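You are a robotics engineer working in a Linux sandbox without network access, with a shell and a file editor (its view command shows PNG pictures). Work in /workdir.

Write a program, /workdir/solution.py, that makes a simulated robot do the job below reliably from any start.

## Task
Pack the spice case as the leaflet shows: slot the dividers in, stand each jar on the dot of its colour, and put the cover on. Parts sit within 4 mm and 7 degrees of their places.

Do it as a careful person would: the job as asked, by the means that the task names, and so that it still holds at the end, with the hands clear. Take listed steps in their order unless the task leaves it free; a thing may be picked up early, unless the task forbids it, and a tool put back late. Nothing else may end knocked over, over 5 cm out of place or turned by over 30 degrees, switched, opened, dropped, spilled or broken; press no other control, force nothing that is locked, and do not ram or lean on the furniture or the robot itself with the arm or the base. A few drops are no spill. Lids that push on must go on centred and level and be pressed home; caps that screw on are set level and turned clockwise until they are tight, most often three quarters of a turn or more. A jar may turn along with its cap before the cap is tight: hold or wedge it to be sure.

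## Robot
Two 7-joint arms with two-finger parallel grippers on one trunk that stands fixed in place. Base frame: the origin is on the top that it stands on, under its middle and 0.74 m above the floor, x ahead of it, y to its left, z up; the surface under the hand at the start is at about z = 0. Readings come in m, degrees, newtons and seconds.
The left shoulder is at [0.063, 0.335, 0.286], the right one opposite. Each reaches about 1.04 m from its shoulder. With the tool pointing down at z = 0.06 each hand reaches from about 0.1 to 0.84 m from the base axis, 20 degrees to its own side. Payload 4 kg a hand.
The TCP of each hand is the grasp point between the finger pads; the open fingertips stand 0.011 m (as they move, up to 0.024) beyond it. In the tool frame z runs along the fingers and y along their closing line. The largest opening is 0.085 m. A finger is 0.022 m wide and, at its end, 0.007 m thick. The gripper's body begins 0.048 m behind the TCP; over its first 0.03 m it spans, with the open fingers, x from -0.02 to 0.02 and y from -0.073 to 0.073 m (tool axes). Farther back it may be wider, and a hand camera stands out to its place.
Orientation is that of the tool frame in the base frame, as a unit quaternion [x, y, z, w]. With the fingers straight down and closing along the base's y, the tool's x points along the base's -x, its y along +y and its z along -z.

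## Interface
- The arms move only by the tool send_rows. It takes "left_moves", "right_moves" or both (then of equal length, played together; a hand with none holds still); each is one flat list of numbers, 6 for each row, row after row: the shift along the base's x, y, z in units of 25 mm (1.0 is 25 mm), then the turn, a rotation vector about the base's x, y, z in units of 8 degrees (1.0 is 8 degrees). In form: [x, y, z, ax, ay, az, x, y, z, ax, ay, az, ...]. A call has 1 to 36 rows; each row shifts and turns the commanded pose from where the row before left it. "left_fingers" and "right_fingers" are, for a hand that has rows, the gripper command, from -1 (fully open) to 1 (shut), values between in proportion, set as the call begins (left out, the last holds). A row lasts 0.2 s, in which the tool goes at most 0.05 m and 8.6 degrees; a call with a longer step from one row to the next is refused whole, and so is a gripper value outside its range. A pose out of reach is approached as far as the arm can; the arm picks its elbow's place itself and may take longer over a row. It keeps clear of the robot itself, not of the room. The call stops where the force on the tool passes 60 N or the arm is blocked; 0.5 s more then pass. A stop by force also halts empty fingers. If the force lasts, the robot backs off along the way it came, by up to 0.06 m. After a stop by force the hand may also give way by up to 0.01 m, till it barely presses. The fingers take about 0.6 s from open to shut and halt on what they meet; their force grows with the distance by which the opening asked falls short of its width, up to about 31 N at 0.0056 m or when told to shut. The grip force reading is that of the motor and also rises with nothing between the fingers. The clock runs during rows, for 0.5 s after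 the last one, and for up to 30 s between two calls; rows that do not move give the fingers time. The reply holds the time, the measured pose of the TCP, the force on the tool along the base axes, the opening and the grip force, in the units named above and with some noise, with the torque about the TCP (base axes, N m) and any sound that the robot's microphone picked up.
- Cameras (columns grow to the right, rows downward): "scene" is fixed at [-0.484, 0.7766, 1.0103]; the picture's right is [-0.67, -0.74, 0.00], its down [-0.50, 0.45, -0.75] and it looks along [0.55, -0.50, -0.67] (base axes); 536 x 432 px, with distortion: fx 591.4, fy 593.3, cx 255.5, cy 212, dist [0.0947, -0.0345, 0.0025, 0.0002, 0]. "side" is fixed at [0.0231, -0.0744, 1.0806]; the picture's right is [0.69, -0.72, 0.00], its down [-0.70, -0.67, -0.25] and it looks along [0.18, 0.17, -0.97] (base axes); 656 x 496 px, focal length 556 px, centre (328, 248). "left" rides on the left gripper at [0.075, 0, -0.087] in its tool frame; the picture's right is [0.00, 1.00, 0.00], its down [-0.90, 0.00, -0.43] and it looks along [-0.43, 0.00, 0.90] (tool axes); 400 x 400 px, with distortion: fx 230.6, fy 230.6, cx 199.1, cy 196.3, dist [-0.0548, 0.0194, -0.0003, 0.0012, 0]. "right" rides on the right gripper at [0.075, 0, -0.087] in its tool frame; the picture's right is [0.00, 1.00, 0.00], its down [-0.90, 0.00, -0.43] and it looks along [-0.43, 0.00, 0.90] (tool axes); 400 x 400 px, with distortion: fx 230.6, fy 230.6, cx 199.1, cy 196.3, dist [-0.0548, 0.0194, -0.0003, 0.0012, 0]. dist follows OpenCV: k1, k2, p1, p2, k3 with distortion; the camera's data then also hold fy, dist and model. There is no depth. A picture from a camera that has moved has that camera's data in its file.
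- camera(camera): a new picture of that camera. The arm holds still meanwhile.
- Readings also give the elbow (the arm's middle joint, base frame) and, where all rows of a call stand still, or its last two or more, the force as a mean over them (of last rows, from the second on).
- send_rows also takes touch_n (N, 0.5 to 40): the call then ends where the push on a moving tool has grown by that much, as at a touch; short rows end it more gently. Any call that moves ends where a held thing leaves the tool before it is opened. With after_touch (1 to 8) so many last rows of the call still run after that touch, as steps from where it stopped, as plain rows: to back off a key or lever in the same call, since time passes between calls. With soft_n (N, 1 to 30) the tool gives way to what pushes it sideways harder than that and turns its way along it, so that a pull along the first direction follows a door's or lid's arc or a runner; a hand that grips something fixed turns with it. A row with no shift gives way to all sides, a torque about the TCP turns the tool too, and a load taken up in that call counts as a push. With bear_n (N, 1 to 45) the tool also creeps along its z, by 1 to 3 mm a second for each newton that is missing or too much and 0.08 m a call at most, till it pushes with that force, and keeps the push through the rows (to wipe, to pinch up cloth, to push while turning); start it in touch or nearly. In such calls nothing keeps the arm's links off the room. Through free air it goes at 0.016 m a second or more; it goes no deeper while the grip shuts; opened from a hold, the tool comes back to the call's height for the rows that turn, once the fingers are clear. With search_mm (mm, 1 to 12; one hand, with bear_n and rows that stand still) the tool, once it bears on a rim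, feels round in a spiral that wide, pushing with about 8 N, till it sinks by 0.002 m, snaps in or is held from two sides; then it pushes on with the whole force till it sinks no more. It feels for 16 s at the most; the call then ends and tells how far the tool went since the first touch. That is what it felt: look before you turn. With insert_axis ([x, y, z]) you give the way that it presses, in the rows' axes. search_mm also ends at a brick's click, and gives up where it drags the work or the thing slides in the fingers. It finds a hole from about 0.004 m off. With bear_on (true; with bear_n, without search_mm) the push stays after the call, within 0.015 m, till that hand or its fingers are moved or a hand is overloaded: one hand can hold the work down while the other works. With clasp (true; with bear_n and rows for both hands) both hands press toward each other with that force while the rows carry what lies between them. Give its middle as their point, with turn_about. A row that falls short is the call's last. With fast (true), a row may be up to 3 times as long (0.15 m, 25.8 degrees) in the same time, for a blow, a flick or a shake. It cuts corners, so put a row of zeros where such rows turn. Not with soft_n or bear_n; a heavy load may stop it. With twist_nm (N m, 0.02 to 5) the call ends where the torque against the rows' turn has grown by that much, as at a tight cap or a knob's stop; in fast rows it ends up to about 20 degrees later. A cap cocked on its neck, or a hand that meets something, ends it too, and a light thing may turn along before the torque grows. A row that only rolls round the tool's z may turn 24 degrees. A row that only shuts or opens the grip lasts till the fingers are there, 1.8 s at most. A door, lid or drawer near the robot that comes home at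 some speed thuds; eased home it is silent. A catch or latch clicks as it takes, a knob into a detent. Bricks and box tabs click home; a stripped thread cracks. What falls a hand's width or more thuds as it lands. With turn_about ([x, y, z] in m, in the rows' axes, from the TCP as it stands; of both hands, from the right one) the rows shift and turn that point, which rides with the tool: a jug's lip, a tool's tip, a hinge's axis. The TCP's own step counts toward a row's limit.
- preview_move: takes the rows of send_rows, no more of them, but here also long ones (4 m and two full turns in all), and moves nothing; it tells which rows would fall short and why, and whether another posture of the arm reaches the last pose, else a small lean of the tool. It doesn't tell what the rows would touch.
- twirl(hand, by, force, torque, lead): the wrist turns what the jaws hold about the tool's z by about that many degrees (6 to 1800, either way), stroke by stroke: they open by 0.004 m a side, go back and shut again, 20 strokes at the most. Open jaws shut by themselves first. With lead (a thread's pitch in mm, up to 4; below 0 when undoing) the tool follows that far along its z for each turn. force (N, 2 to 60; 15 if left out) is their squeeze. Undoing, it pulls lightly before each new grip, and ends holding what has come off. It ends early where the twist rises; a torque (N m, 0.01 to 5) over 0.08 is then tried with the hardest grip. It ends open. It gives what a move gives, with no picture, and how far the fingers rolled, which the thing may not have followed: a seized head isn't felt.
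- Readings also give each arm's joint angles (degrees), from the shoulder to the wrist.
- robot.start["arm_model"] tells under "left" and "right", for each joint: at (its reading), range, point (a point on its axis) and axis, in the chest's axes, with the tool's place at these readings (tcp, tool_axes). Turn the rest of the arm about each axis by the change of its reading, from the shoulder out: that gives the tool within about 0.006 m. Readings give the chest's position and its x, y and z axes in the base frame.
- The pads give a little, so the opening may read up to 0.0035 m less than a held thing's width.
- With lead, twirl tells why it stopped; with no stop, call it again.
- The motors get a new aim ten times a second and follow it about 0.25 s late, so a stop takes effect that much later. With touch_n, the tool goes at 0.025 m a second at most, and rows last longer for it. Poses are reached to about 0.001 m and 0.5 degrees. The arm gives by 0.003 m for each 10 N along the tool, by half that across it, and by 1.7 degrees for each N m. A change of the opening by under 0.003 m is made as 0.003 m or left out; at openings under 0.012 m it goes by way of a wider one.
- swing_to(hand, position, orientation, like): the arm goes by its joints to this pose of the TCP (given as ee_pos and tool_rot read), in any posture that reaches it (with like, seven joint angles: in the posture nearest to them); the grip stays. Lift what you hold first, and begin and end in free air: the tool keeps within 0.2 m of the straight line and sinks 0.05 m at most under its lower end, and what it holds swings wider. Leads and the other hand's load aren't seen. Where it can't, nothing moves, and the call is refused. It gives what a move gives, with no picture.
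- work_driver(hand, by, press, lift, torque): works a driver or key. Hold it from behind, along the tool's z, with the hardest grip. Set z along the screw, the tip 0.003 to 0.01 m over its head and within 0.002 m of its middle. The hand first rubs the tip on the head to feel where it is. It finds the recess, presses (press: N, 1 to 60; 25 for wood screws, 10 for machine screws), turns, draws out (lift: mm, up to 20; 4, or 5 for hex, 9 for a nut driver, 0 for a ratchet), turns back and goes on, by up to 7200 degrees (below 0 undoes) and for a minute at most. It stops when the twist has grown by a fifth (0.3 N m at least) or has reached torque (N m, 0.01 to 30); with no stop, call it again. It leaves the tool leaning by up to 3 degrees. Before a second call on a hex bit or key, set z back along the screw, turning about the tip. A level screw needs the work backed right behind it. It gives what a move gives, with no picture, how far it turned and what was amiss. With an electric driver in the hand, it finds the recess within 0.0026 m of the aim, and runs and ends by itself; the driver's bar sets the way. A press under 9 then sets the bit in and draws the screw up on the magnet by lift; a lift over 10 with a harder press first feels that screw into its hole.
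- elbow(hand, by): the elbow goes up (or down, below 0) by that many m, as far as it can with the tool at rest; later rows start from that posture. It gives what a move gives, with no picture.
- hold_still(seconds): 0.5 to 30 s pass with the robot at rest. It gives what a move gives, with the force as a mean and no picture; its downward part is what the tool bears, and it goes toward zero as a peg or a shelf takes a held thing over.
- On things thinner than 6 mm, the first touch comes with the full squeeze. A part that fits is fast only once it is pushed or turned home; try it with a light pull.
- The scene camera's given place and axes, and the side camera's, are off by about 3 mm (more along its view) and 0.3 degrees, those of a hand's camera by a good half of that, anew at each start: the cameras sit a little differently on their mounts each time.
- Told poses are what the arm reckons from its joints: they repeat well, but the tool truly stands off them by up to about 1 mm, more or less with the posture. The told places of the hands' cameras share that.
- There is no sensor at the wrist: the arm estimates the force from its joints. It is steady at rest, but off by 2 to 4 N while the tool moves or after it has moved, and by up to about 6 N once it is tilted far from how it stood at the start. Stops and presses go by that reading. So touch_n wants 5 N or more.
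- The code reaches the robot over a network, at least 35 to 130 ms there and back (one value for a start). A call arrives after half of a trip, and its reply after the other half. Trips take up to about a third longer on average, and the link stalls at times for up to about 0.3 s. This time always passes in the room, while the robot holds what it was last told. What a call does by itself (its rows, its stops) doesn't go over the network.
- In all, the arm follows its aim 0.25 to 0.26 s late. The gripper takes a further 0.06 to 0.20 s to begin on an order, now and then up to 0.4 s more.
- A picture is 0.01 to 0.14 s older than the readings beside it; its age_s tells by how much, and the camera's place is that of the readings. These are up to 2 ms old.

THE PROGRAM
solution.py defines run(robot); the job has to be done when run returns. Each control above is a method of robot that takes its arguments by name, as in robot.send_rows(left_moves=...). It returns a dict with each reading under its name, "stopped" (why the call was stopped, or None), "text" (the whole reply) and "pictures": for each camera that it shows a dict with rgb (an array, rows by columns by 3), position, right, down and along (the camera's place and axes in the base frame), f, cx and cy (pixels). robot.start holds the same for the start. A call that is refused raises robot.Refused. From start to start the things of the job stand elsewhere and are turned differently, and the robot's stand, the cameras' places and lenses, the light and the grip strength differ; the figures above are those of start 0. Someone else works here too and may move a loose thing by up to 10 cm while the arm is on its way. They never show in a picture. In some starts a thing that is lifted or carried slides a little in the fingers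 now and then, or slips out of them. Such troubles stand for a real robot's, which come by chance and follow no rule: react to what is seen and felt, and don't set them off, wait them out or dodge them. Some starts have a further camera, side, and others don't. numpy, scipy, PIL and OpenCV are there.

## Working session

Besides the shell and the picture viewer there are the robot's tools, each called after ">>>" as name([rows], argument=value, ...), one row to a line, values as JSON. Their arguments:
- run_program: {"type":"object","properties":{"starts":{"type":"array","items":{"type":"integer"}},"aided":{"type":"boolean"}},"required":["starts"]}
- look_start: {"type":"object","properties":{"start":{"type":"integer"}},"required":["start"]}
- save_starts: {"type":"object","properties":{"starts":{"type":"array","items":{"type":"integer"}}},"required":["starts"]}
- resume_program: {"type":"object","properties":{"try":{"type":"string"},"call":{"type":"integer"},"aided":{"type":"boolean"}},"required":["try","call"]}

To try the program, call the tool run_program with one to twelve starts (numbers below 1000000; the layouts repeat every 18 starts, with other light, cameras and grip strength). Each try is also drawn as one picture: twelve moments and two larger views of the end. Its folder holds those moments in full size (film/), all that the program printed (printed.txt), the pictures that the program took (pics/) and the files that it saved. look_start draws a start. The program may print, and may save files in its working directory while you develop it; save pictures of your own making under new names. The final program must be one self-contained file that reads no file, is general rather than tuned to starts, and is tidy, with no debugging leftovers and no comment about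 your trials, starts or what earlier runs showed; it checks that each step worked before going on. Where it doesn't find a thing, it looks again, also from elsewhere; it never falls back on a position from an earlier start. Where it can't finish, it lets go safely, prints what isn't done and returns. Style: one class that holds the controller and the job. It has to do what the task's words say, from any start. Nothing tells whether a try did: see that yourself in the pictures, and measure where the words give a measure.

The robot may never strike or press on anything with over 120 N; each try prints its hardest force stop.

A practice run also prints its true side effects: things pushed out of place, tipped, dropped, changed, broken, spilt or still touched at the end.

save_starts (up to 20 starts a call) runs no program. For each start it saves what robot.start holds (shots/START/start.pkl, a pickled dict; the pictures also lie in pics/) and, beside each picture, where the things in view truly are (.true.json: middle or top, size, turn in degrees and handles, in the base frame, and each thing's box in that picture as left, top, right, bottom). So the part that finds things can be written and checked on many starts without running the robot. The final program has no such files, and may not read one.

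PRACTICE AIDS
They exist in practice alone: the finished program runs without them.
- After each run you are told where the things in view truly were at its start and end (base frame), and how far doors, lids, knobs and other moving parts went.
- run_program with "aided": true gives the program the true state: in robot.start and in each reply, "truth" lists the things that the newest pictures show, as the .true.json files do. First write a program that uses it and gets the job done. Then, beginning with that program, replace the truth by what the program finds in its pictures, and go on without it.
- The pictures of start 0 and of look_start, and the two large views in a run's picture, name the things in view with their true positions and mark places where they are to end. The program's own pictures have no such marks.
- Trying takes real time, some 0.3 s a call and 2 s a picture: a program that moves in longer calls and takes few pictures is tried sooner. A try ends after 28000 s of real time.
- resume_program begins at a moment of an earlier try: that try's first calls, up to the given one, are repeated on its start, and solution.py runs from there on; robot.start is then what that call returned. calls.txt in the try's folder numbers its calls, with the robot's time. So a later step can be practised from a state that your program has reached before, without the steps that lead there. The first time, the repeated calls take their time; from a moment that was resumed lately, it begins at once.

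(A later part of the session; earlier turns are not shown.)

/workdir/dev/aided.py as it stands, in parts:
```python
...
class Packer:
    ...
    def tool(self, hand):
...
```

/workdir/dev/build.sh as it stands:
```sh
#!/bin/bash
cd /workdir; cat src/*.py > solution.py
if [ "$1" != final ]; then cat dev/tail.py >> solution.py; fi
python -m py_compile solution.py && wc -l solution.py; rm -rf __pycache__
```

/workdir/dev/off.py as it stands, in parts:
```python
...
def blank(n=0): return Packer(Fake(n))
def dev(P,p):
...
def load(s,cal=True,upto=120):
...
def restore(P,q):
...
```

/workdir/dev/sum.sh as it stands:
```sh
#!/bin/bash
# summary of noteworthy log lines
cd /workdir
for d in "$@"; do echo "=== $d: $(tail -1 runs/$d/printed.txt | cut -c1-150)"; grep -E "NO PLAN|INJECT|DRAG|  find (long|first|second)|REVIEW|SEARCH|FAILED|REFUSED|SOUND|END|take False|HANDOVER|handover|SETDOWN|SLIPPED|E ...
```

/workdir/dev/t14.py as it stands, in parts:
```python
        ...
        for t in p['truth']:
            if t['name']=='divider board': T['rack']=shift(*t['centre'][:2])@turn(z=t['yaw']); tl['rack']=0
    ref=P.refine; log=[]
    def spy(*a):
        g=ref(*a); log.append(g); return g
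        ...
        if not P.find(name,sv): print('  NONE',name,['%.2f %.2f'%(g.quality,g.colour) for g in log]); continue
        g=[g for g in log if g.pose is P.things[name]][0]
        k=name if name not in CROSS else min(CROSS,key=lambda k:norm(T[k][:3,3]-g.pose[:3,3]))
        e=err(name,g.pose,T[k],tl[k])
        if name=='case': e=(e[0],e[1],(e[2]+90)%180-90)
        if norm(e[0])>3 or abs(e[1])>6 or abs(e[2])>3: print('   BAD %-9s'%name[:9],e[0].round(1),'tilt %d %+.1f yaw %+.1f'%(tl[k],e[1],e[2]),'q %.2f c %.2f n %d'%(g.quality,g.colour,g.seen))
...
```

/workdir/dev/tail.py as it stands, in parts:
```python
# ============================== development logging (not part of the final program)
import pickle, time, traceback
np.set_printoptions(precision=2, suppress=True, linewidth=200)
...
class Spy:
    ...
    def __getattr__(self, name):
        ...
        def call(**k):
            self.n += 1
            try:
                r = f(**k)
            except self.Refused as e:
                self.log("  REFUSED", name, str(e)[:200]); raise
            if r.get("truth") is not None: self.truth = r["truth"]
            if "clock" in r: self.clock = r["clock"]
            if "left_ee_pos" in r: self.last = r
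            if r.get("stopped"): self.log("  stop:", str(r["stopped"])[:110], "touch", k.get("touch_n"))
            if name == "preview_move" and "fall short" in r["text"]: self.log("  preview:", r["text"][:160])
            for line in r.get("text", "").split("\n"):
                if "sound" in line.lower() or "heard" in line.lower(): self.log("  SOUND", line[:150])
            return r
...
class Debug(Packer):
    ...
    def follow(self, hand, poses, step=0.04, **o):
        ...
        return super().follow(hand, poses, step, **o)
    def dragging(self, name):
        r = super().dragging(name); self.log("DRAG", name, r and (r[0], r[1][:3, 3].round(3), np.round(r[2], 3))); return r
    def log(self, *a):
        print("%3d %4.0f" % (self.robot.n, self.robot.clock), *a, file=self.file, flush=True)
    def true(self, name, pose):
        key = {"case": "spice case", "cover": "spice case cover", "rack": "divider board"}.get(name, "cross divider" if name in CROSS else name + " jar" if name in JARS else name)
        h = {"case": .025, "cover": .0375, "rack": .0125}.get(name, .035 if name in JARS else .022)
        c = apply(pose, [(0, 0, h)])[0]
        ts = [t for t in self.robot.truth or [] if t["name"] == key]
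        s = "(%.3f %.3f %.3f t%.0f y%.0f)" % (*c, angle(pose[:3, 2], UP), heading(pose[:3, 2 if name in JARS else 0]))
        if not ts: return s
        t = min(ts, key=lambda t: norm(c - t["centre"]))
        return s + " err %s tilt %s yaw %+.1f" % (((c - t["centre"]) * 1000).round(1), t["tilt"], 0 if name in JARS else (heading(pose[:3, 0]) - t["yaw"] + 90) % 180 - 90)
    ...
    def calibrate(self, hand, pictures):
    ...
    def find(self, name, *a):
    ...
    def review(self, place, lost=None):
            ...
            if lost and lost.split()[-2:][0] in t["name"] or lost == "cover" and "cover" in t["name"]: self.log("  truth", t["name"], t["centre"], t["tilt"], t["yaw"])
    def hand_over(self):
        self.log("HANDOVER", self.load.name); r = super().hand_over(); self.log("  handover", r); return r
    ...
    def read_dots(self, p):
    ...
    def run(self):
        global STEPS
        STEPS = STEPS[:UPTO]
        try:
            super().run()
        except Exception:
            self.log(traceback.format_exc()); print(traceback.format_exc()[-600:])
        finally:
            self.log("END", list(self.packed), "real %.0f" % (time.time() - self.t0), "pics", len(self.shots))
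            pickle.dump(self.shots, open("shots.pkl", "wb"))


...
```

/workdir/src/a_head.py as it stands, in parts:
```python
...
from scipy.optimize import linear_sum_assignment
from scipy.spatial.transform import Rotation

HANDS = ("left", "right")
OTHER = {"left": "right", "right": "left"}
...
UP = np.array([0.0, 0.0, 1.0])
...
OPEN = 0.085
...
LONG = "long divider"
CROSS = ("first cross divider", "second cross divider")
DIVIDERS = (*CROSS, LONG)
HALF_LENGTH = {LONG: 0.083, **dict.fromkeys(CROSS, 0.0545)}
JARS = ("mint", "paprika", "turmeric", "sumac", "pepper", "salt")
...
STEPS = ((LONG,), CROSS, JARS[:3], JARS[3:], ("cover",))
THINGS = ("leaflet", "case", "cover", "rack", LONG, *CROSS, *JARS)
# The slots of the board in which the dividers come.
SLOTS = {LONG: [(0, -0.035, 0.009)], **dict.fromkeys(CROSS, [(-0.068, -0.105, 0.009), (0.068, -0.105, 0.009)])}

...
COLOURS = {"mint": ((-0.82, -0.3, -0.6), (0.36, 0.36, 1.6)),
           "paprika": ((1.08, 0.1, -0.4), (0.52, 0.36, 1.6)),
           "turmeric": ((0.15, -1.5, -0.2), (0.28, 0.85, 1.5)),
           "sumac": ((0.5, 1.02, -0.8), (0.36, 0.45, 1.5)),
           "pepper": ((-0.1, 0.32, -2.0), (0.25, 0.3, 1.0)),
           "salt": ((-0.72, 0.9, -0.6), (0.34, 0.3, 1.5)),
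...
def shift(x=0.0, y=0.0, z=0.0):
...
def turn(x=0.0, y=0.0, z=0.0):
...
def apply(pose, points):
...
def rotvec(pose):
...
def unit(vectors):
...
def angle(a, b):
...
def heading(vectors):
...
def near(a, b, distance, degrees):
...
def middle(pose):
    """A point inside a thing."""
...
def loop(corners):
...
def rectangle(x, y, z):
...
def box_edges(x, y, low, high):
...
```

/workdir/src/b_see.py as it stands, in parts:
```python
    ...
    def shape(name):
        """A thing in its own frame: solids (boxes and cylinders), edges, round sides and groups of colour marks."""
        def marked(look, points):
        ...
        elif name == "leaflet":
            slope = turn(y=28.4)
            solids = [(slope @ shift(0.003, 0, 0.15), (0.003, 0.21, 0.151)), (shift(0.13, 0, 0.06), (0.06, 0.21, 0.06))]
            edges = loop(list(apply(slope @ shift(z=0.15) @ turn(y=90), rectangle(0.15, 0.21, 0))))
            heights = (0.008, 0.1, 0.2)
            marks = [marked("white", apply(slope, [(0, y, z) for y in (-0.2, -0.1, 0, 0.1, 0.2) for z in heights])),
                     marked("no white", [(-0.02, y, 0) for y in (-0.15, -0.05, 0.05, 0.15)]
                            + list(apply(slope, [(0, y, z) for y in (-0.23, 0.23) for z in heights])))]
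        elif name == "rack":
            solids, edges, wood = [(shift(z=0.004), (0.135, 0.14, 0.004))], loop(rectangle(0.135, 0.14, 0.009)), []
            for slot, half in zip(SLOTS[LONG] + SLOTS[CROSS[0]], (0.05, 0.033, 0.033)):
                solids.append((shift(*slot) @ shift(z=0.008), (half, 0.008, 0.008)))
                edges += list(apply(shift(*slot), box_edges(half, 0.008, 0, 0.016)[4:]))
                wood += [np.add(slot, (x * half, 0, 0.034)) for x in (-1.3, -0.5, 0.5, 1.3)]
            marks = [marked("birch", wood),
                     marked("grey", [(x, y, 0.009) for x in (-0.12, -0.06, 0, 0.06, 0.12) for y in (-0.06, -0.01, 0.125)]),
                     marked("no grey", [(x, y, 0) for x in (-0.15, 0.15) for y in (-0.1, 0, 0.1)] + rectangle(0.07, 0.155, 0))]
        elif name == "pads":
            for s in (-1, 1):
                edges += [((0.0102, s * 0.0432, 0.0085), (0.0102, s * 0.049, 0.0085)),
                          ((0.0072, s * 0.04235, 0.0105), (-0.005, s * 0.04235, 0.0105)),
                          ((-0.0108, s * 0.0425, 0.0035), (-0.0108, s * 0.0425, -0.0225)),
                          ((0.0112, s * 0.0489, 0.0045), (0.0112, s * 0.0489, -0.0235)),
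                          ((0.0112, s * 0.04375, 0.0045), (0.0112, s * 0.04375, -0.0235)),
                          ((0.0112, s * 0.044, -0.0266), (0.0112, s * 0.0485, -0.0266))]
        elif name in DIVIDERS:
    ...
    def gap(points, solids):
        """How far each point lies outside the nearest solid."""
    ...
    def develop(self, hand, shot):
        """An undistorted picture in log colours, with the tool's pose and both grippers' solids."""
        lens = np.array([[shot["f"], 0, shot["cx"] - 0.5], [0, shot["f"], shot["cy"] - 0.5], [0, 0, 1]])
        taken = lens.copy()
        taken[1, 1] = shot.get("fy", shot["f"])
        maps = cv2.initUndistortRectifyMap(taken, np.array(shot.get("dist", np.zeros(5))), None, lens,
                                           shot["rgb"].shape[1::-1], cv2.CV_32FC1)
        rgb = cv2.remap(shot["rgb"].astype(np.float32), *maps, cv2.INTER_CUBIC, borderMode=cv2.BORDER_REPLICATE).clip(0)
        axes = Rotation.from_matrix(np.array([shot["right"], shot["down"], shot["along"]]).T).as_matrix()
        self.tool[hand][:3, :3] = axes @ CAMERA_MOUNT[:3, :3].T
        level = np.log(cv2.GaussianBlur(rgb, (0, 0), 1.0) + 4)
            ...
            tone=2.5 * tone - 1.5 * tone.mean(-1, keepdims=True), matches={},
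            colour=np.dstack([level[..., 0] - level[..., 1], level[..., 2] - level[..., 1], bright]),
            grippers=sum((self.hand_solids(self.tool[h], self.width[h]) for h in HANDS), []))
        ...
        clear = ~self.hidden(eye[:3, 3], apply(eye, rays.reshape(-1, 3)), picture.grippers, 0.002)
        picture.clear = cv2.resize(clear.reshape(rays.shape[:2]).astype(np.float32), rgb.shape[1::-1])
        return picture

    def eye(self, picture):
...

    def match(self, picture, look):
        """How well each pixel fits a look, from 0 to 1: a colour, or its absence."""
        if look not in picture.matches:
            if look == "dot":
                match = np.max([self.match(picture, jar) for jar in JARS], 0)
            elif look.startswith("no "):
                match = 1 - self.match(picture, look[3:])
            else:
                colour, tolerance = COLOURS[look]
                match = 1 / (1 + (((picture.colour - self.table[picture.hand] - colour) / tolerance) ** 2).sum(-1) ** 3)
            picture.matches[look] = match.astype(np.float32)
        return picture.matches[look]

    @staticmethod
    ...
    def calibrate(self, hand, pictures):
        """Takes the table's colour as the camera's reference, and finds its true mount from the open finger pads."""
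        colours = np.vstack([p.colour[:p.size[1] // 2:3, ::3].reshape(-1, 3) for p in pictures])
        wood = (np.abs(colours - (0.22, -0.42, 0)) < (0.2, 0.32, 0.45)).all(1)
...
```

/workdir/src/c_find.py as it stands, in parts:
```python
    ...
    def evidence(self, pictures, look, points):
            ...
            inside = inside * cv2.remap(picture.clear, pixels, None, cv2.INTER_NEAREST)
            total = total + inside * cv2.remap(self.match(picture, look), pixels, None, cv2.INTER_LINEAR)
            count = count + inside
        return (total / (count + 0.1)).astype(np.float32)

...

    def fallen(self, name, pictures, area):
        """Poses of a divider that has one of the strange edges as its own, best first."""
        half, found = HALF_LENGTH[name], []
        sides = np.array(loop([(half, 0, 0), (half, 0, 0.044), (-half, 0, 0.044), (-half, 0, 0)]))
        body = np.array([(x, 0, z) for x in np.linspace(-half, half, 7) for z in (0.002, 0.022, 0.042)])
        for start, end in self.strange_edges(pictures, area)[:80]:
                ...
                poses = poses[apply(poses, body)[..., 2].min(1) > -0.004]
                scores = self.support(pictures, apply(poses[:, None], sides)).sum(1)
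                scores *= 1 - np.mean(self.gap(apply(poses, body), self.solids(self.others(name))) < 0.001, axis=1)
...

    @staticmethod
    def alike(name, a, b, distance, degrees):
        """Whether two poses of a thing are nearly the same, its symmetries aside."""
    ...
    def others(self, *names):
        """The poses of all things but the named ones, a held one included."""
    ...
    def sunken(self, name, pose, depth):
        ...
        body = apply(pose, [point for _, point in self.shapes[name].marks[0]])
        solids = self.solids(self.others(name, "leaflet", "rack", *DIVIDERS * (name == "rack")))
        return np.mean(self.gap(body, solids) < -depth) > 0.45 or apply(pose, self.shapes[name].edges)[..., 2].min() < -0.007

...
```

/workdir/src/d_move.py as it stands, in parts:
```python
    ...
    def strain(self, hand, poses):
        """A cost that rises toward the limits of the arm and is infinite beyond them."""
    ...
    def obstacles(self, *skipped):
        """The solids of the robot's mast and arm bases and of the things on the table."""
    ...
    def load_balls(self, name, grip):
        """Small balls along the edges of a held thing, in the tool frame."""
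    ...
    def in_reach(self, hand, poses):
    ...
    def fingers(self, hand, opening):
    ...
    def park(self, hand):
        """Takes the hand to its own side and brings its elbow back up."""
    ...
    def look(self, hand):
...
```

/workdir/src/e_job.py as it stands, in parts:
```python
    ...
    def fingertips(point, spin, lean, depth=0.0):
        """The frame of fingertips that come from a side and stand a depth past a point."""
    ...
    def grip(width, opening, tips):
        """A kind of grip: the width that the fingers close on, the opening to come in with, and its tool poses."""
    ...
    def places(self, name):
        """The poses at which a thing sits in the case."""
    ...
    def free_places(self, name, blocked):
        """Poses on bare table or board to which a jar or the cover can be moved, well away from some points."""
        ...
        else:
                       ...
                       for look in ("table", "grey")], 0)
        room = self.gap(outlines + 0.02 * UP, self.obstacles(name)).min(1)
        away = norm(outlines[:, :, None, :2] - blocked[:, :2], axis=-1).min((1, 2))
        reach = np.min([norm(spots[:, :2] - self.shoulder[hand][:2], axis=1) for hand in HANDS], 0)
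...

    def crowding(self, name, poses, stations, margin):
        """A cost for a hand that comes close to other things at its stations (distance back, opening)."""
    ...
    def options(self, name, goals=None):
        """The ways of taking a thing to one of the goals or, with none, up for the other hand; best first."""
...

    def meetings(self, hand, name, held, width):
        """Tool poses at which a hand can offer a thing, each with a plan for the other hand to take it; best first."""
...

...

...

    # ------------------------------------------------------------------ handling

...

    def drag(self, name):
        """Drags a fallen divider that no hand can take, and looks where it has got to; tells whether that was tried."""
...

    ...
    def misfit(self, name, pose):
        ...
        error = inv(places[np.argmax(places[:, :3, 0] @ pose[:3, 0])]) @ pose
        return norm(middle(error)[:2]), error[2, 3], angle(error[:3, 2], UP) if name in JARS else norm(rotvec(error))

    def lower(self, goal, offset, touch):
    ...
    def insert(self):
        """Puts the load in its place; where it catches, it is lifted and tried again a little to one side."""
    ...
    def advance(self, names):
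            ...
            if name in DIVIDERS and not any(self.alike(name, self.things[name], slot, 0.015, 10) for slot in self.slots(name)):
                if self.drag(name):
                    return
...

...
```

View /workdir/view/v.png

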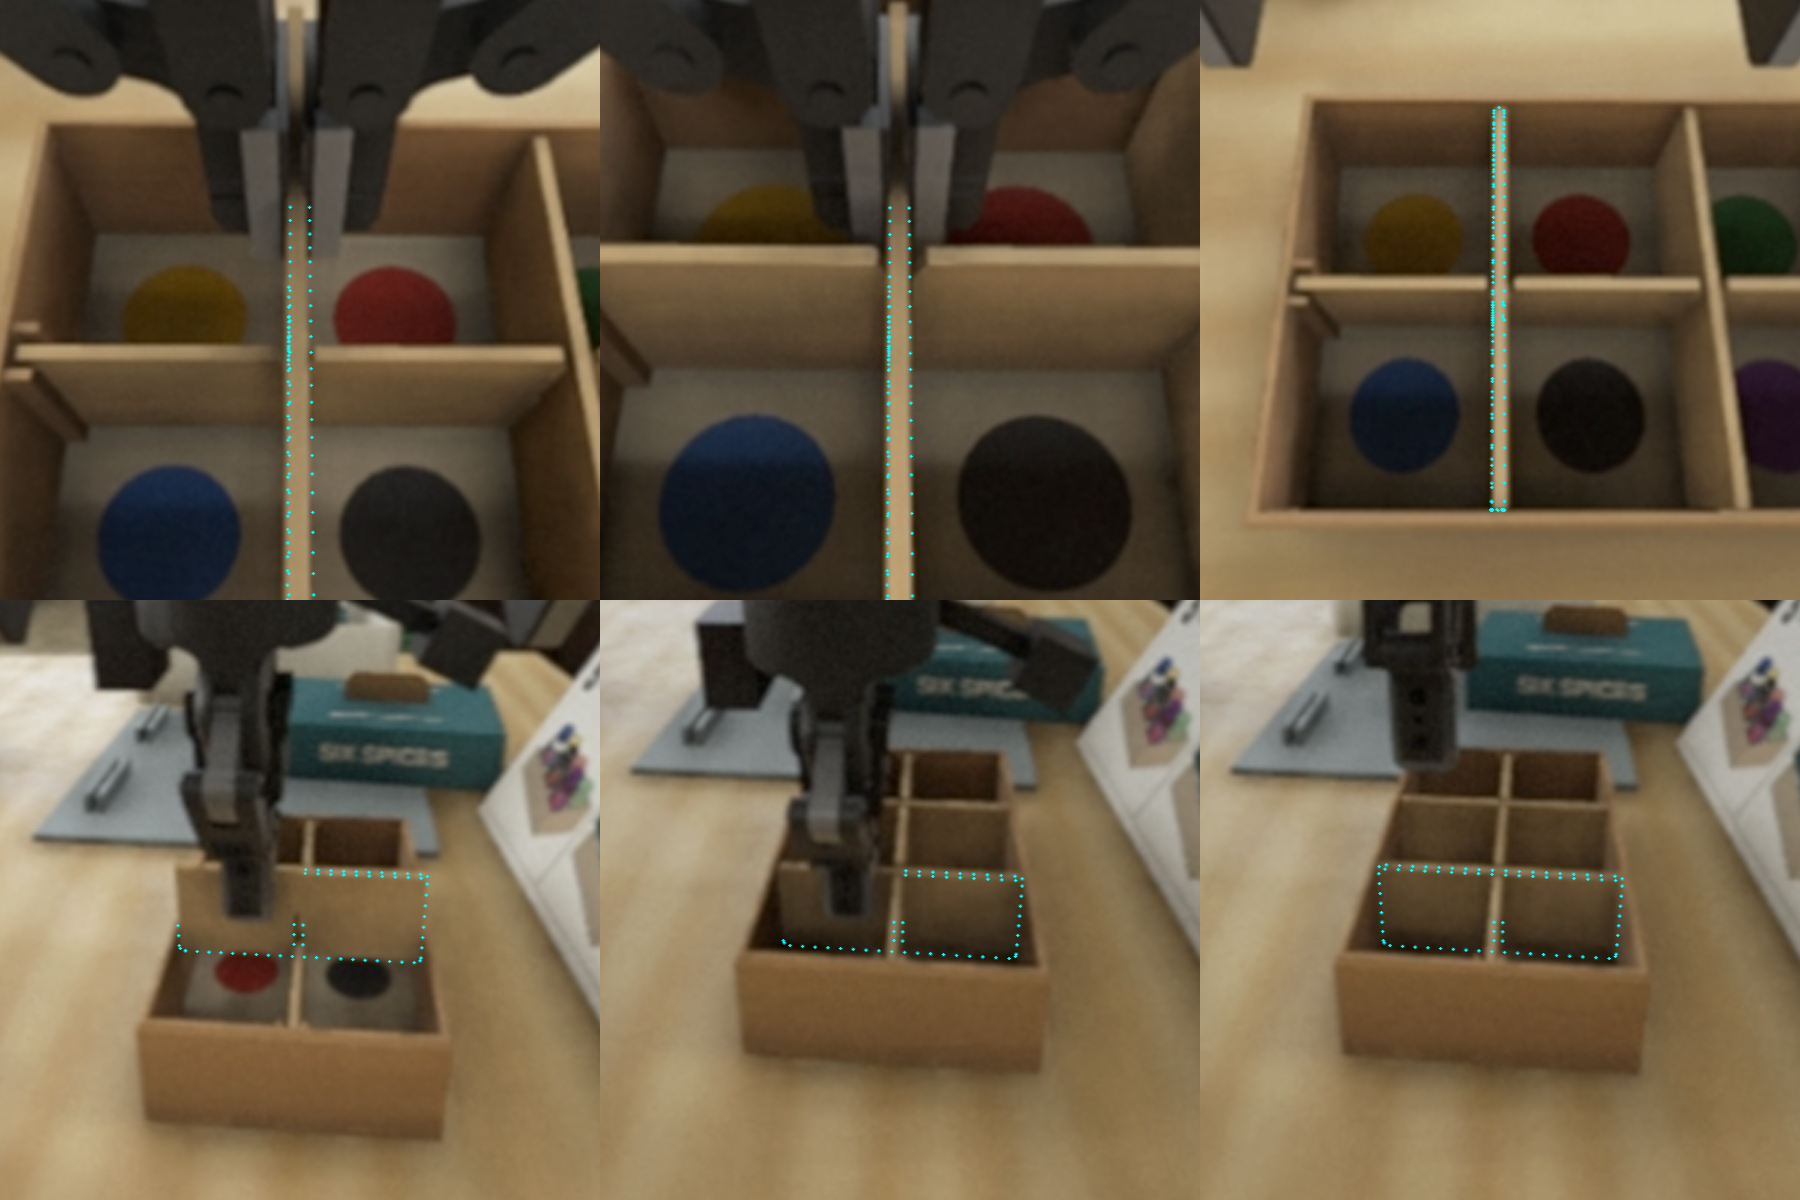

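```bash
cd /workdir; N=30 dev/sum.sh 012_start60 012_start77 012_start80 012_start86 012_start87 | grep -v "TRAVEL FAILED\|SLIPPED"; cat > dev/t23.py <<'E'
import sys,resource; sys.path.insert(0,'dev')
from off import *
def m(t): print(t,resource.getrusage(0).ru_maxrss//1024,'MB',round(time.time()-t0,1))
t0=time.time(); m('import')
sh=pickle.load(open('runs/011_start60/shots.pkl','rb'))[:21]; P=blank(); m('init'); qs=[dev(P,p) for p in sh]; m('dev 21')
for h in HANDS: P.calibrate(h,[q for q in qs[:8] if q.hand==h])
m('cal')
for n in THINGS: P.find(n,qs[:8])
m('find')
P.read_dots(qs[:8]); P.overview=qs[10:18]; P.first_overview=qs[:8]
P.things.pop(LONG); P.find(LONG,qs[18:21]+qs[10:18]); m('fallen')
P.options('salt',P.places('salt')); m('options')
o=P.options('mint'); m('options mint')
P.meetings(o[0].hand,'mint',inv(o[0].grasp),o[0].width); m('meetings')
P.dragging(LONG); m('drag')
P.free_places('mint',np.random.rand(100,3)*.1); m('free')
E
OMP_NUM_THREADS=1 timeout 300 python dev/t23.py
```

```text
=== 012_start60: 
 36   98 INJECT long divider 0 13 [0.31 0.3  0.11]
 41  106 REVIEW long divider [0.31 0.3  0.09]
 70  147   find long divider (0.311 0.304 0.031 t0 y-87) err [ 0.3 -0.5 -0.4] tilt 0 yaw +0.5
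 70  147   truth long divider [0.311, 0.305, 0.031] 0 -88.0
=== 012_start77: 
 39   99 INJECT long divider 21 22 [0.36 0.12 0.13]
 44  107 REVIEW long divider [0.36 0.13 0.11]
 72  149   find long divider (0.356 0.125 0.045 t6 y137) err [-0.9  0.  -0. ] tilt 6 yaw -0.3
 72  149   truth long divider [0.357, 0.125, 0.045] 6 137.0
=== 012_start80: 
 38   98 INJECT long divider 8 13 [0.32 0.03 0.15]
 43  107 REVIEW long divider [0.32 0.03 0.14]
 73  161   find long divider (0.347 0.017 0.047 t101 y-117) err [-1.3 -0.5  0.1] tilt 101 yaw +0.3
 73  161   truth long divider [0.348, 0.017, 0.047] 101 -117.0
 73  161 NO PLAN long divider 2
=== 012_start86: 
 39   99 INJECT long divider 13 16 [ 0.36 -0.03  0.15]
 44  107 REVIEW long divider [ 0.36 -0.03  0.14]
 72  151   find long divider (0.359 -0.025 0.028 t8 y-162) err [-0.2 -0.4  1.8] tilt 8 yaw -0.4
 72  151   truth long divider [0.359, -0.025, 0.026] 8 -162.0
=== 012_start87: 
 37   93 INJECT long divider 8 13 [0.31 0.06 0.15]
 42  102 REVIEW long divider [0.31 0.06 0.14]
 71  154   find long divider (0.310 0.068 0.065 t27 y89) err [-0.3 -0.3  0.1] tilt 27 yaw +0.4
 71  154   truth long divider [0.31, 0.068, 0.065] 27 -91.0
import 91 MB 0.0
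init 108 MB 0.2
dev 21 209 MB 1.1
cal 222 MB 1.2
find 351 MB 26.4
fallen 382 MB 38.7
options 382 MB 41.1
options mint 382 MB 41.8
meetings 403 MB 43.6
drag 403 MB 46.4
free 469 MB 46.8
```

```bash
cd /workdir; python - <<'E'
def sub(f,a,b,n=1):
    s=open(f).read(); assert s.count(a)>=1,(f,a); open(f,'w').write(s.replace(a,b) if n==0 else s.replace(a,b,n))
def between(f,a,b,new):
    s=open(f).read(); i=s.index(a); j=s.index(b,i); open(f,'w').write(s[:i]+new+s[j:])
f='src/b_see.py'
between(f,'    def match(','    @staticmethod\n    def grain','''    def match(self, picture, look):
        """How well each pixel fits a look, from 0 to 255: a colour, its absence, or the colour of any dot."""
        if look.startswith("no "):
            return 255 - self.match(picture, look[3:])
        if look == "dot":
            return np.max([self.match(picture, jar) for jar in JARS], 0)
        if look not in picture.matches:
            colour, tolerance = COLOURS[look]
            apart = (((picture.colour - self.table[picture.hand] - colour) / tolerance) ** 2).sum(-1)
            picture.matches[look] = (255.5 / (1 + apart ** 3)).astype(np.uint8)
        return picture.matches[look]

''')
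sub(f,'''colour=np.dstack([level[..., 0] - level[..., 1], level[..., 2] - level[..., 1], bright]),''','''colour=np.dstack([level[..., 0] - level[..., 1], level[..., 2] - level[..., 1], bright]).astype(np.float16),''')
sub(f,'''cv2.resize(clear.reshape(rays.shape[:2]).astype(np.float32), rgb.shape[1::-1])''','''cv2.resize(clear.reshape(rays.shape[:2]).astype(np.uint8), rgb.shape[1::-1])''')
sub(f,'''p.colour[:p.size[1] // 2:3, ::3].reshape(-1, 3) for p in pictures])''','''p.colour[:p.size[1] // 2:3, ::3].reshape(-1, 3) for p in pictures]).astype(float)''')
f='src/c_find.py'
sub(f,'''            total = total + inside * cv2.remap(self.match(picture, look), pixels, None, cv2.INTER_LINEAR)
            count = count + inside
        return (total / (count + 0.1)).astype(np.float32)''','''            total = total + inside * cv2.remap(self.match(picture, look), pixels, None, cv2.INTER_LINEAR) / 255
            count = count + inside
        return (total / (count + 0.1)).astype(np.float32)''')
f='src/e_job.py'
sub(f,"away = norm(outlines[:, :, None, :2] - blocked[:, :2], axis=-1).min((1, 2))","away = KDTree(blocked[:, :2]).query(outlines[..., :2])[0].min(1)")
sub('src/a_head.py','from scipy.spatial.transform','from scipy.spatial import KDTree\nfrom scipy.spatial.transform')
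sub(f,'''        return norm(middle(error)[:2]), error[2, 3], angle(error[:3, 2], UP) if name in JARS else norm(rotvec(error))
''','''        off = middle(error) - middle(np.eye(4))
        if name in DIVIDERS and off[2] < 0.04:
            # Between the walls its ends and bottom are hidden, and it has no play along its length.
            off *= (0.4, 1, 0.5 if off[2] < 0.01 else 1)
        return norm(off[:2]), off[2], angle(error[:3, 2], UP) if name in JARS else norm(rotvec(error))
''')
sub('dev/tail.py','''"real %.0f" % (time.time() - self.t0),''','''"real %.0f cpu %.0f MB %d" % (time.time() - self.t0, time.process_time(), resource.getrusage(0).ru_maxrss // 1024),''')
sub('dev/tail.py','import pickle,','import resource, pickle,')
sub('dev/tail.py','''            if r.get("stopped"): self.log(''','''            if k.get("bear_n"): self.log("  BEAR", [(h, r[h + "_ee_pos"], r[h + "_force"]) for h in HANDS if h + "_moves" in k], r["text"][:200].replace("\\n", " "))
            if r.get("stopped"): self.log(''')
sub('dev/sum.sh','INJECT|','INJECT|BEAR|')
E
OMP_NUM_THREADS=1 timeout 300 python dev/t23.py; sed -i 's/^INJECT = .*/INJECT = ()/; s/^UPTO = .*/UPTO = 1/' dev/tail.py; dev/build.sh
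```

```text
import 91 MB 0.0
init 108 MB 0.1
dev 21 183 MB 0.9
cal 193 MB 1.1
find 276 MB 28.1
fallen 276 MB 41.3
options 276 MB 43.9
options mint 276 MB 44.6
meetings 276 MB 46.6
drag 276 MB 49.8
free 276 MB 50.1
1683 solution.py
```

>>> resume_program(try="011_start60", call=41, aided=true)

```text
start 60: the program crashed; ended at 100 s after 0 calls; force stops 0; side effects: none; picture: runs/013_start60/film.png
truly, at the start (base frame, m): spice case middle [0.378, 0.054, 0.025], turned -153.0 degrees; long divider middle [0.312, 0.305, 0.031], turned -88.0 degrees; cross divider middle [0.24, 0.37, 0.031], turned -88.0 degrees; cross divider middle [0.245, 0.234, 0.031], turned -88.0 degrees; turmeric jar middle [0.324, -0.408, 0.04], turned -75.0 degrees; paprika jar middle [0.386, -0.09, 0.039], turned -153.0 degrees; mint jar middle [0.274, -0.066, 0.025], turned 10.0 degrees; salt jar middle [0.437, -0.22, 0.044], turned -80.0 degrees; pepper jar middle [0.497, -0.292, 0.039], turned -47.0 degrees; sumac jar middle [0.199, -0.059, 0.035], turned -17.0 degrees; spice case cover middle [0.496, 0.359, 0.046], turned 154.0 degrees; spice case leaflet middle [0.605, 0.02, 0.133], turned -90.0 degrees; jar board middle [0.33, -0.254, 0.005], turned -86.0 degrees; divider board middle [0.347, 0.306, 0.013], turned -88.0 degrees
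truly, at the end (base frame, m): spice case middle [0.378, 0.054, 0.025], turned -153.0 degrees; long divider middle [0.35, 0.131, 0.007], turned -153.0 degrees; cross divider middle [0.239, 0.37, 0.031], turned -88.0 degrees; cross divider middle [0.245, 0.234, 0.031], turned -88.0 degrees; turmeric jar middle [0.324, -0.408, 0.04], turned -75.0 degrees; paprika jar middle [0.386, -0.09, 0.039], turned -153.0 degrees; mint jar middle [0.274, -0.066, 0.025], turned 10.0 degrees; salt jar middle [0.437, -0.22, 0.044], turned -80.0 degrees; pepper jar middle [0.497, -0.292, 0.039], turned -47.0 degrees; sumac jar middle [0.199, -0.059, 0.035], turned -17.0 degrees; spice case cover middle [0.496, 0.359, 0.046], turned 154.0 degrees; spice case leaflet middle [0.605, 0.02, 0.133], turned -90.0 degrees; divider board middle [0.347, 0.306, 0.013], turned -88.0 degrees; jar board middle [0.33, -0.254, 0.005], turned -86.0 degrees
Traceback (most recent call last):
  File "solution.py", line 1683, in run
    Debug(robot).run()
    ~~~~~^^^^^^^
  File "solution.py", line 1583, in __init__
    self.dropped = set(); self.dice = np.random.default_rng(int(abs(np.sum(robot.start["left_joint angles"])) * 10) + int(robot.start["pictures"]["left"]["f"] * 100))
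                                                                                                                          ~~~~~~~~~~~~~~~~~~~~~~~^^^^^^^^
KeyError: 'left'
```

```bash
cd /workdir; python - <<'E'
def sub(f,a,b,n=1):
    s=open(f).read(); assert s.count(a)>=1,(f,a); open(f,'w').write(s.replace(a,b) if n==0 else s.replace(a,b,n))
sub('dev/tail.py',''' + int(robot.start["pictures"]["left"]["f"] * 100))''',''' + int(robot.start["pictures"].get("left", {"f": 1})["f"] * 100))''')
E
dev/build.sh
```

```text
1683 solution.py
```

>>> resume_program(try="011_start60", call=41, aided=true)

```text
start 60: the program ran to its end; ended at 987 s after 370 calls; force stops 0; side effects: none; picture: runs/014_start60/film.png
truly, at the start (base frame, m): spice case middle [0.378, 0.054, 0.025], turned -153.0 degrees; long divider middle [0.312, 0.305, 0.031], turned -88.0 degrees; cross divider middle [0.24, 0.37, 0.031], turned -88.0 degrees; cross divider middle [0.245, 0.234, 0.031], turned -88.0 degrees; turmeric jar middle [0.324, -0.408, 0.04], turned -75.0 degrees; paprika jar middle [0.386, -0.09, 0.039], turned -153.0 degrees; mint jar middle [0.274, -0.066, 0.025], turned 10.0 degrees; salt jar middle [0.437, -0.22, 0.044], turned -80.0 degrees; pepper jar middle [0.497, -0.292, 0.039], turned -47.0 degrees; sumac jar middle [0.199, -0.059, 0.035], turned -17.0 degrees; spice case cover middle [0.496, 0.359, 0.046], turned 154.0 degrees; spice case leaflet middle [0.605, 0.02, 0.133], turned -90.0 degrees; jar board middle [0.33, -0.254, 0.005], turned -86.0 degrees; divider board middle [0.347, 0.306, 0.013], turned -88.0 degrees
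truly, at the end (base frame, m): spice case middle [0.378, 0.054, 0.025], turned -153.0 degrees; long divider middle [0.367, 0.141, 0.007], turned -154.0 degrees; cross divider middle [0.239, 0.37, 0.031], turned -87.0 degrees; cross divider middle [0.245, 0.234, 0.031], turned -88.0 degrees; turmeric jar middle [0.324, -0.408, 0.04], turned -75.0 degrees; paprika jar middle [0.386, -0.09, 0.039], turned -153.0 degrees; mint jar middle [0.274, -0.066, 0.025], turned 10.0 degrees; salt jar middle [0.437, -0.22, 0.044], turned -80.0 degrees; pepper jar middle [0.497, -0.292, 0.039], turned -47.0 degrees; sumac jar middle [0.199, -0.059, 0.035], turned -17.0 degrees; spice case cover middle [0.496, 0.36, 0.046], turned 154.0 degrees; teal t-shirt middle [0.364, 0.604, 0.04], its own corners (two of the hem, then the upper outer ends) [[0.424, 0.63, 0.005], [0.373, 0.583, 0.005], [0.257, 0.616, 0.005], [0.339, 0.644, 0.005]], the middle of its top edge [0.348, 0.623, 0.083], 17% lying open; clothes basket middle [0.345, 0.592, 0.045], turned -90.0 degrees; divider board middle [0.347, 0.306, 0.013], turned -88.0 degrees; jar board middle [0.33, -0.254, 0.005], turned -86.0 degrees
Stopped: the long divider does not go into its place. Not packed: long divider.
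```

```bash
cd /workdir; grep -E "PLAN|DRAG|BEAR|truth long|stop|take |END" runs/014_start60/log.txt | cut -c1-230 | sed 's/the force on the tool changed by as much as was asked.*touch/touch/' | head -40
```

```text
 24  135 NO PLAN long divider 2
 24  135 NO PLAN long divider False
 24  135 DRAG long divider ('left', array([0.35, 0.13, 0.03]), array([0.04, 0.02, 0.  ]))
 27  176   stop: stopped in row 23 (left hand): touch 6
 28  178   BEAR [('left', [0.3832, 0.1504, 0.0343], [-4.0, -4.5, 8.4])] clock: 178.5 left_ee_pos: [0.3832, 0.1504, 0.0343] left_tool_rot: [0.866, -0.5, -0.002, 0.002] left_force: [-4.0, -4.5, 8.4] left_torque: [0.08, 0.02, 0.03] l
 58  224   truth long divider [0.352, 0.132, 0.007] 95 -153.0
 58  224 NO PLAN long divider 2
 58  224 NO PLAN long divider False
 58  224 DRAG long divider ('left', array([0.35, 0.14, 0.03]), array([0.04, 0.02, 0.  ]))
 61  257   stop: stopped in row 23 (left hand): touch 6
 62  260   BEAR [('left', [0.3812, 0.1615, 0.0347], [-3.2, -3.4, 6.3])] clock: 260.1 left_ee_pos: [0.3812, 0.1615, 0.0347] left_tool_rot: [1.0, 0.001, 0.001, 0.003] left_force: [-3.2, -3.4, 6.3] left_torque: [0.05, -0.03, -0.01] l
 92  304   truth long divider [0.353, 0.133, 0.007] 95 -153.0
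 92  304 NO PLAN long divider 2
 92  304 NO PLAN long divider False
 92  304 DRAG long divider ('left', array([0.35, 0.14, 0.03]), array([0.04, 0.02, 0.  ]))
 95  336   stop: stopped in row 22 (left hand): touch 6
 96  339   BEAR [('left', [0.3838, 0.1637, 0.0356], [-4.2, -1.8, 6.9])] clock: 338.9 left_ee_pos: [0.3838, 0.1637, 0.0356] left_tool_rot: [-0.707, 0.707, 0.002, -0.003] left_force: [-4.2, -1.8, 6.9] left_torque: [0.03, -0.05, 0.04
126  386   truth long divider [0.356, 0.135, 0.007] 95 -153.0
126  386 NO PLAN long divider 2
126  386 NO PLAN long divider False
126  386 DRAG long divider ('left', array([0.35, 0.15, 0.03]), array([0.04, 0.02, 0.  ]))
130  423   stop: stopped in row 24 (left hand): touch 6
131  425   BEAR [('left', [0.3853, 0.166, 0.0356], [-4.7, -2.2, 5.6])] clock: 425.4 left_ee_pos: [0.3853, 0.166, 0.0356] left_tool_rot: [0.707, 0.707, -0.002, -0.001] left_force: [-4.7, -2.2, 5.6] left_torque: [0.0, -0.22, 0.06] l
161  470   truth long divider [0.359, 0.136, 0.007] 95 -154.0
161  470 NO PLAN long divider 2
161  470 NO PLAN long divider False
161  470 DRAG long divider ('left', array([0.36, 0.14, 0.03]), array([0.04, 0.02, 0.  ]))
164  502   stop: stopped in row 22 (left hand): touch 6
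165  505   BEAR [('left', [0.3941, 0.1547, 0.0347], [-4.3, -4.0, 7.0])] clock: 505.1 left_ee_pos: [0.3941, 0.1547, 0.0347] left_tool_rot: [0.866, -0.5, -0.001, 0.002] left_force: [-4.3, -4.0, 7.0] left_torque: [0.18, -0.02, 0.02] 
196  553   truth long divider [0.36, 0.137, 0.007] 95 -154.0
196  553 NO PLAN long divider 2
196  553 NO PLAN long divider False
196  553 DRAG long divider ('right', array([0.36, 0.14, 0.03]), array([0.04, 0.02, 0.  ]))
201  596   stop: stopped in row 23 (right hand): touch 6
202  599   BEAR [('right', [0.3934, 0.1579, 0.0349], [-3.7, -1.9, 6.9])] clock: 599.2 left_ee_pos: [0.3599, 0.4504, 0.2996] left_tool_rot: [0.866, 0.499, -0.001, 0.001] left_force: [-0.2, -0.8, 0.5] left_torque: [-0.02, -0.01, -0.
233  649   truth long divider [0.362, 0.138, 0.007] 95 -154.0
233  649 NO PLAN long divider 2
233  649 NO PLAN long divider False
233  649 DRAG long divider ('left', array([0.36, 0.15, 0.03]), array([0.02, 0.01, 0.  ]))
236  680   stop: stopped in row 23 (left hand): touch 6
```

```bash
cd /workdir; python - <<'E'
import json,glob
for s in (0,1,2,3,7):
    d=json.load(open(f'shots/{s}/pics/000_scene.true.json')) if glob.glob(f'shots/{s}/pics/000_scene.true.json') else None
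    ts=d if isinstance(d,list) else d.get('things',d)
    print([{k:t[k] for k in t if k in('name','size','yaw','centre')} for t in ts if 'board' in t['name']])
E
```

```text
[{'name': 'jar board', 'centre': [0.345, -0.22, 0.005], 'size': [0.27, 0.28, 0.009], 'yaw': -90.0}, {'name': 'divider board', 'centre': [0.342, 0.373, 0.013], 'size': [0.27, 0.28, 0.025], 'yaw': -90.0}]
[{'name': 'divider board', 'centre': [0.341, 0.224, 0.013], 'size': [0.27, 0.28, 0.025], 'yaw': -91.0}]
[{'name': 'jar board', 'centre': [0.343, -0.321, 0.005], 'size': [0.27, 0.28, 0.009], 'yaw': -87.0}, {'name': 'divider board', 'centre': [0.324, 0.279, 0.013], 'size': [0.27, 0.28, 0.025], 'yaw': -91.0}]
[{'name': 'jar board', 'centre': [0.341, -0.376, 0.005], 'size': [0.27, 0.28, 0.009], 'yaw': -88.0}, {'name': 'divider board', 'centre': [0.345, 0.21, 0.013], 'size': [0.27, 0.28, 0.025], 'yaw': -90.0}]
[{'name': 'divider board', 'centre': [0.34, 0.312, 0.013], 'size': [0.27, 0.28, 0.025], 'yaw': -95.0}, {'name': 'jar board', 'centre': [0.345, -0.27, 0.005], 'size': [0.27, 0.28, 0.009], 'yaw': -90.0}]
```

```bash
cd /workdir; python - <<'E'
def sub(f,a,b,n=1):
    s=open(f).read(); assert s.count(a)>=1,(f,a); open(f,'w').write(s.replace(a,b) if n==0 else s.replace(a,b,n))
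def between(f,a,b,new):
    s=open(f).read(); i=s.index(a); j=s.index(b,i); open(f,'w').write(s[:i]+new+s[j:])
sub('src/a_head.py','THINGS = ("leaflet", "case", "cover", "rack", LONG, *CROSS, *JARS)','# The rack is the board with slots in which the dividers come, the tray the plain board for the jars.\nTHINGS = ("leaflet", "case", "cover", "rack", "tray", LONG, *CROSS, *JARS)')
sub('src/a_head.py','# The slots of the board in which the dividers come.\n','')
f='src/b_see.py'
between(f,'        elif name == "rack":','        elif name == "pads":','''        elif name in ("rack", "tray"):
            solids, edges = [(shift(z=0.004), (0.135, 0.14, 0.004))], loop(rectangle(0.135, 0.14, 0.009))
            marks = [marked("grey", [(x, y, 0.008) for x in (-0.12, -0.06, 0, 0.06, 0.12) for y in (-0.125, -0.06, -0.01, 0.125)]),
                     marked("no grey", rectangle(0.15, 0.1, 0) + rectangle(0.15, 0.03, 0) + rectangle(0.07, 0.155, 0))]
            if name == "rack":
                marks.insert(0, [])
                for slot, half in zip(SLOTS[LONG] + SLOTS[CROSS[0]], (0.05, 0.033, 0.033)):
                    solids.append((shift(*slot) @ shift(z=0.008), (half, 0.008, 0.008)))
                    edges += list(apply(shift(*slot), box_edges(half, 0.008, 0, 0.016)[4:]))
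                    marks[0] += marked("birch", [np.add(slot, (x * half, 0, 0.034)) for x in (-1.3, -0.5, 0.5, 1.3)])
''')
f='src/c_find.py'
sub(f,'''self.others(name, "leaflet", "rack", *DIVIDERS * (name == "rack"))''','''self.others(name, "leaflet", *DIVIDERS * (name == "rack"))''')
sub(f,"(x, y, 0.008)","(x, y, 0.008)") if False else None
f='src/e_job.py'
sub(f,'room = self.gap(outlines + 0.02 * UP, self.obstacles(name)).min(1)','room = self.gap(outlines + 0.02 * UP, self.obstacles(name, "tray")).min(1)')
between(f,'    def dragging(','    # ------------------------------------------------------------------ handling','''    def pushes(self, name):
        """Ways to push a fallen divider by an edge to where it is easier to take, best first.

        Each is a hand, a tool pose with the shut fingers beside that edge, and a shift.
        """
        pose, solids, found = self.things[name], self.obstacles(name), []
        outline = apply(pose, self.load_balls(name, np.eye(4))[:, :3]) + 0.003 * UP
        for (a, b), slant in itertools.product(apply(pose, self.sides(name)), (0, -30, 30)):
            inward = unit((a + b - 2 * apply(pose, [(0, 0, 0.022)])[0]) * (-1, -1, 0))
            way = turn(z=slant)[:3, :3] @ inward
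            tips = list(itertools.product((0.5, 0.35, 0.65, 0.15, 0.85), range(0, 360, 45), (0, -15, 15)))
            starts = self.grip(0, 0, [self.fingertips(a + t * (b - a) - 0.017 * inward - 0.003 * UP, heading(inward) + spin, lean)
                                      for t, spin, lean in tips]).grasps
            common = np.array([3 * abs(t - 0.5) + abs(lean) / 15 + abs(slant) / 30 for t, _, lean in tips])
            common += [sum(near(start, miss, 0.012, 180) for miss in self.missed) for start in starts]
            for reach in (0.02, 0.04, 0.06):
                lines = np.array([shift(*t * (reach + 0.008) * way) @ starts for t in (0, 0.5, 1)])
                costs = common + np.max([self.crowding(name, poses, ((0.007, 0), (0.05, 0)), 0.005) for poses in lines], 0)
                costs = np.array([costs + self.strain(hand, lines).max(0) + 2 * norm(a - self.shoulder[hand]) for hand in HANDS])
                if np.isfinite(costs.min()):
                    i, j = np.unravel_index(costs.argmin(), costs.shape)
                    self.things[name] = shift(*reach * way) @ pose
                    taking = min([option.cost for option in self.options(name)] + [12])
                    blocked = np.mean(self.gap(outline + np.linspace(0 * way, reach * way, 12)[:, None], solids) < 0)
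                    found.append((costs.min() + taking + 200 * blocked + 20 * reach, HANDS[i], starts[j], (reach + 0.008) * way))
            self.things[name] = pose
        return [each[1:] for each in sorted(found, key=lambda each: each[0])]

''')
between(f,'    def drag(','    def hand_over(','''    def push(self, name):
        """Pushes a fallen divider that no hand can take, and looks where it has got to; tells whether that was tried."""
        for hand, start, step in self.pushes(name)[:6]:
            self.park(OTHER[hand])
            path = self.way(hand, shift(z=0.07) @ start)
            if path and self.in_reach(hand, [*path, start, shift(*step) @ start]) and self.follow(hand, path):
                self.missed.append(start)
                self.fingers(hand, 0)
                self.follow(hand, [shift(z=-0.002) @ start], step=0.003, touch_n=6)
                self.follow(hand, [shift(*step) @ self.tool[hand]], step=0.003, touch_n=12)
                self.follow(hand, [shift(*-0.003 * unit(step)) @ self.tool[hand], shift(z=0.09) @ self.tool[hand]], step=0.02)
                self.fingers(hand, OPEN)
                self.review(middle(self.things[name]) + step, lost=name)
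                return True
        return False

''')
sub(f,"if self.drag(name):","if self.push(name):")
f='src/c_find.py'
sub(f,'''        sides = np.array(loop([(half, 0, 0), (half, 0, 0.044), (-half, 0, 0.044), (-half, 0, 0)]))
''','')
sub(f,'apply(poses[:, None], sides)','apply(poses[:, None], self.sides(name))')
sub(f,'''    def fallen(''','''    @staticmethod
    def sides(name):
        """The four sides of a divider."""
        half = HALF_LENGTH[name]
        return np.array(loop([(half, 0, 0), (half, 0, 0.044), (-half, 0, 0.044), (-half, 0, 0)]))

    def fallen(''')
between('dev/tail.py','    def dragging(','    def log(','''    def pushes(self, name):
        r = super().pushes(name); self.log("DRAG", name, len(r), r and (r[0][0], (r[0][1][:3, 3] * 1000).round(), (r[0][2] * 1000).round())); return r
''')
sub('dev/tail.py','"drag"','"push"')
sub('dev/tail.py','"rack": "divider board"}','"rack": "divider board", "tray": "jar board"}')
sub('dev/tail.py','"rack": .0125}','"rack": .0125, "tray": .0045}')
sub('dev/t14.py',"""tl['rack']=0
""","""tl['rack']=0
            if t['name']=='jar board': T['tray']=shift(*t['centre'][:2])@turn(z=t['yaw']); tl['tray']=0
""")
sub('dev/t14.py',"g=[g for g in log if g.pose is P.things[name]][0]","g=min(log,key=lambda g:norm(middle(g.pose)-middle(P.things[name]))-g.quality*1e-3)")
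sub('dev/t14.py',"if name=='case':","if name in('case','tray'):")
E
grep -n "def err" -A12 dev/t6.py | head -30
cat > dev/t20.py <<'E'
import sys; sys.path.insert(0,'dev')
from off import *
P,qs=load('011_start60',upto=21)
restore(P,qs[20]); P.things.pop(LONG,None); pics=qs[18:21]+qs[10:18]
print(P.find('tray',pics),P.things['tray'][:3,3],heading(P.things['tray'][:3,0]))
P.find(LONG,pics,np.repeat([.38,.06],2)+(-.2,.2,-.2,.2)); t=time.time()
for h,s,d in P.pushes(LONG)[:8]: print(h,s[:3,3]*1000,s[:3,1],s[:3,2],d*1000)
print(time.time()-t)
E
OMP_NUM_THREADS=1 timeout 300 python dev/t20.py
```

```text
2:def err(name,T,Tt,tilt):
3-    h={'case':.025,'cover':.0375,'leaflet':0}.get(name,.035 if name in JARS else .022)
4-    d=(apply(T,[(0,0,h)])-apply(Tt,[(0,0,h)]))[0]*1000
5-    dy=wrap(heading(T[:3,0])-heading(Tt[:3,0])); dy=dy if name=='case' else (dy+90)%180-90
6-    return d, angle(T[:3,2],UP)-tilt, 0 if name in JARS else dy
7-def alltruth(qs):
8-    T={};tl={}
9-    for q in qs:
10-        a,b=truth(q.raw)
11-        if CROSS[0] in a and CROSS[1] not in a: a.pop(CROSS[0])
12-        T.update(a); tl.update(b)
13-    return T,tl
14-if __name__=='__main__':
True [ 0.33 -0.25 -0.  ] -86.0553496516445
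left [261.07  86.65  23.69] [-0.89 -0.45  0.  ] [-0.  0. -1.] [42.85 21.64  0.  ]
left [261.07  86.65  23.69] [-0.89 -0.45  0.  ] [-0.  0. -1.] [60.7  30.65  0.  ]
left [439.42 176.71  31.82] [-0.89 -0.45  0.  ] [-0.  0. -1.] [-60.7  -30.65   0.  ]
left [261.07  86.65  23.69] [-0.89 -0.45  0.  ] [-0.  0. -1.] [26.29 40.16  0.  ]
left [261.07  86.65  23.69] [-0.89 -0.45  0.  ] [-0.  0. -1.] [37.24 56.89  0.  ]
left [439.42 176.71  31.82] [ 0.95 -0.31  0.  ] [-0. -0. -1.] [-67.89   3.81   0.  ]
left [261.07  86.65  23.69] [-0.89 -0.45  0.  ] [-0.  0. -1.] [24.99 12.62  0.  ]
left [439.42 176.71  31.82] [-0.89 -0.45  0.  ] [-0.  0. -1.] [-24.99 -12.62   0.  ]
3.8227646350860596
```

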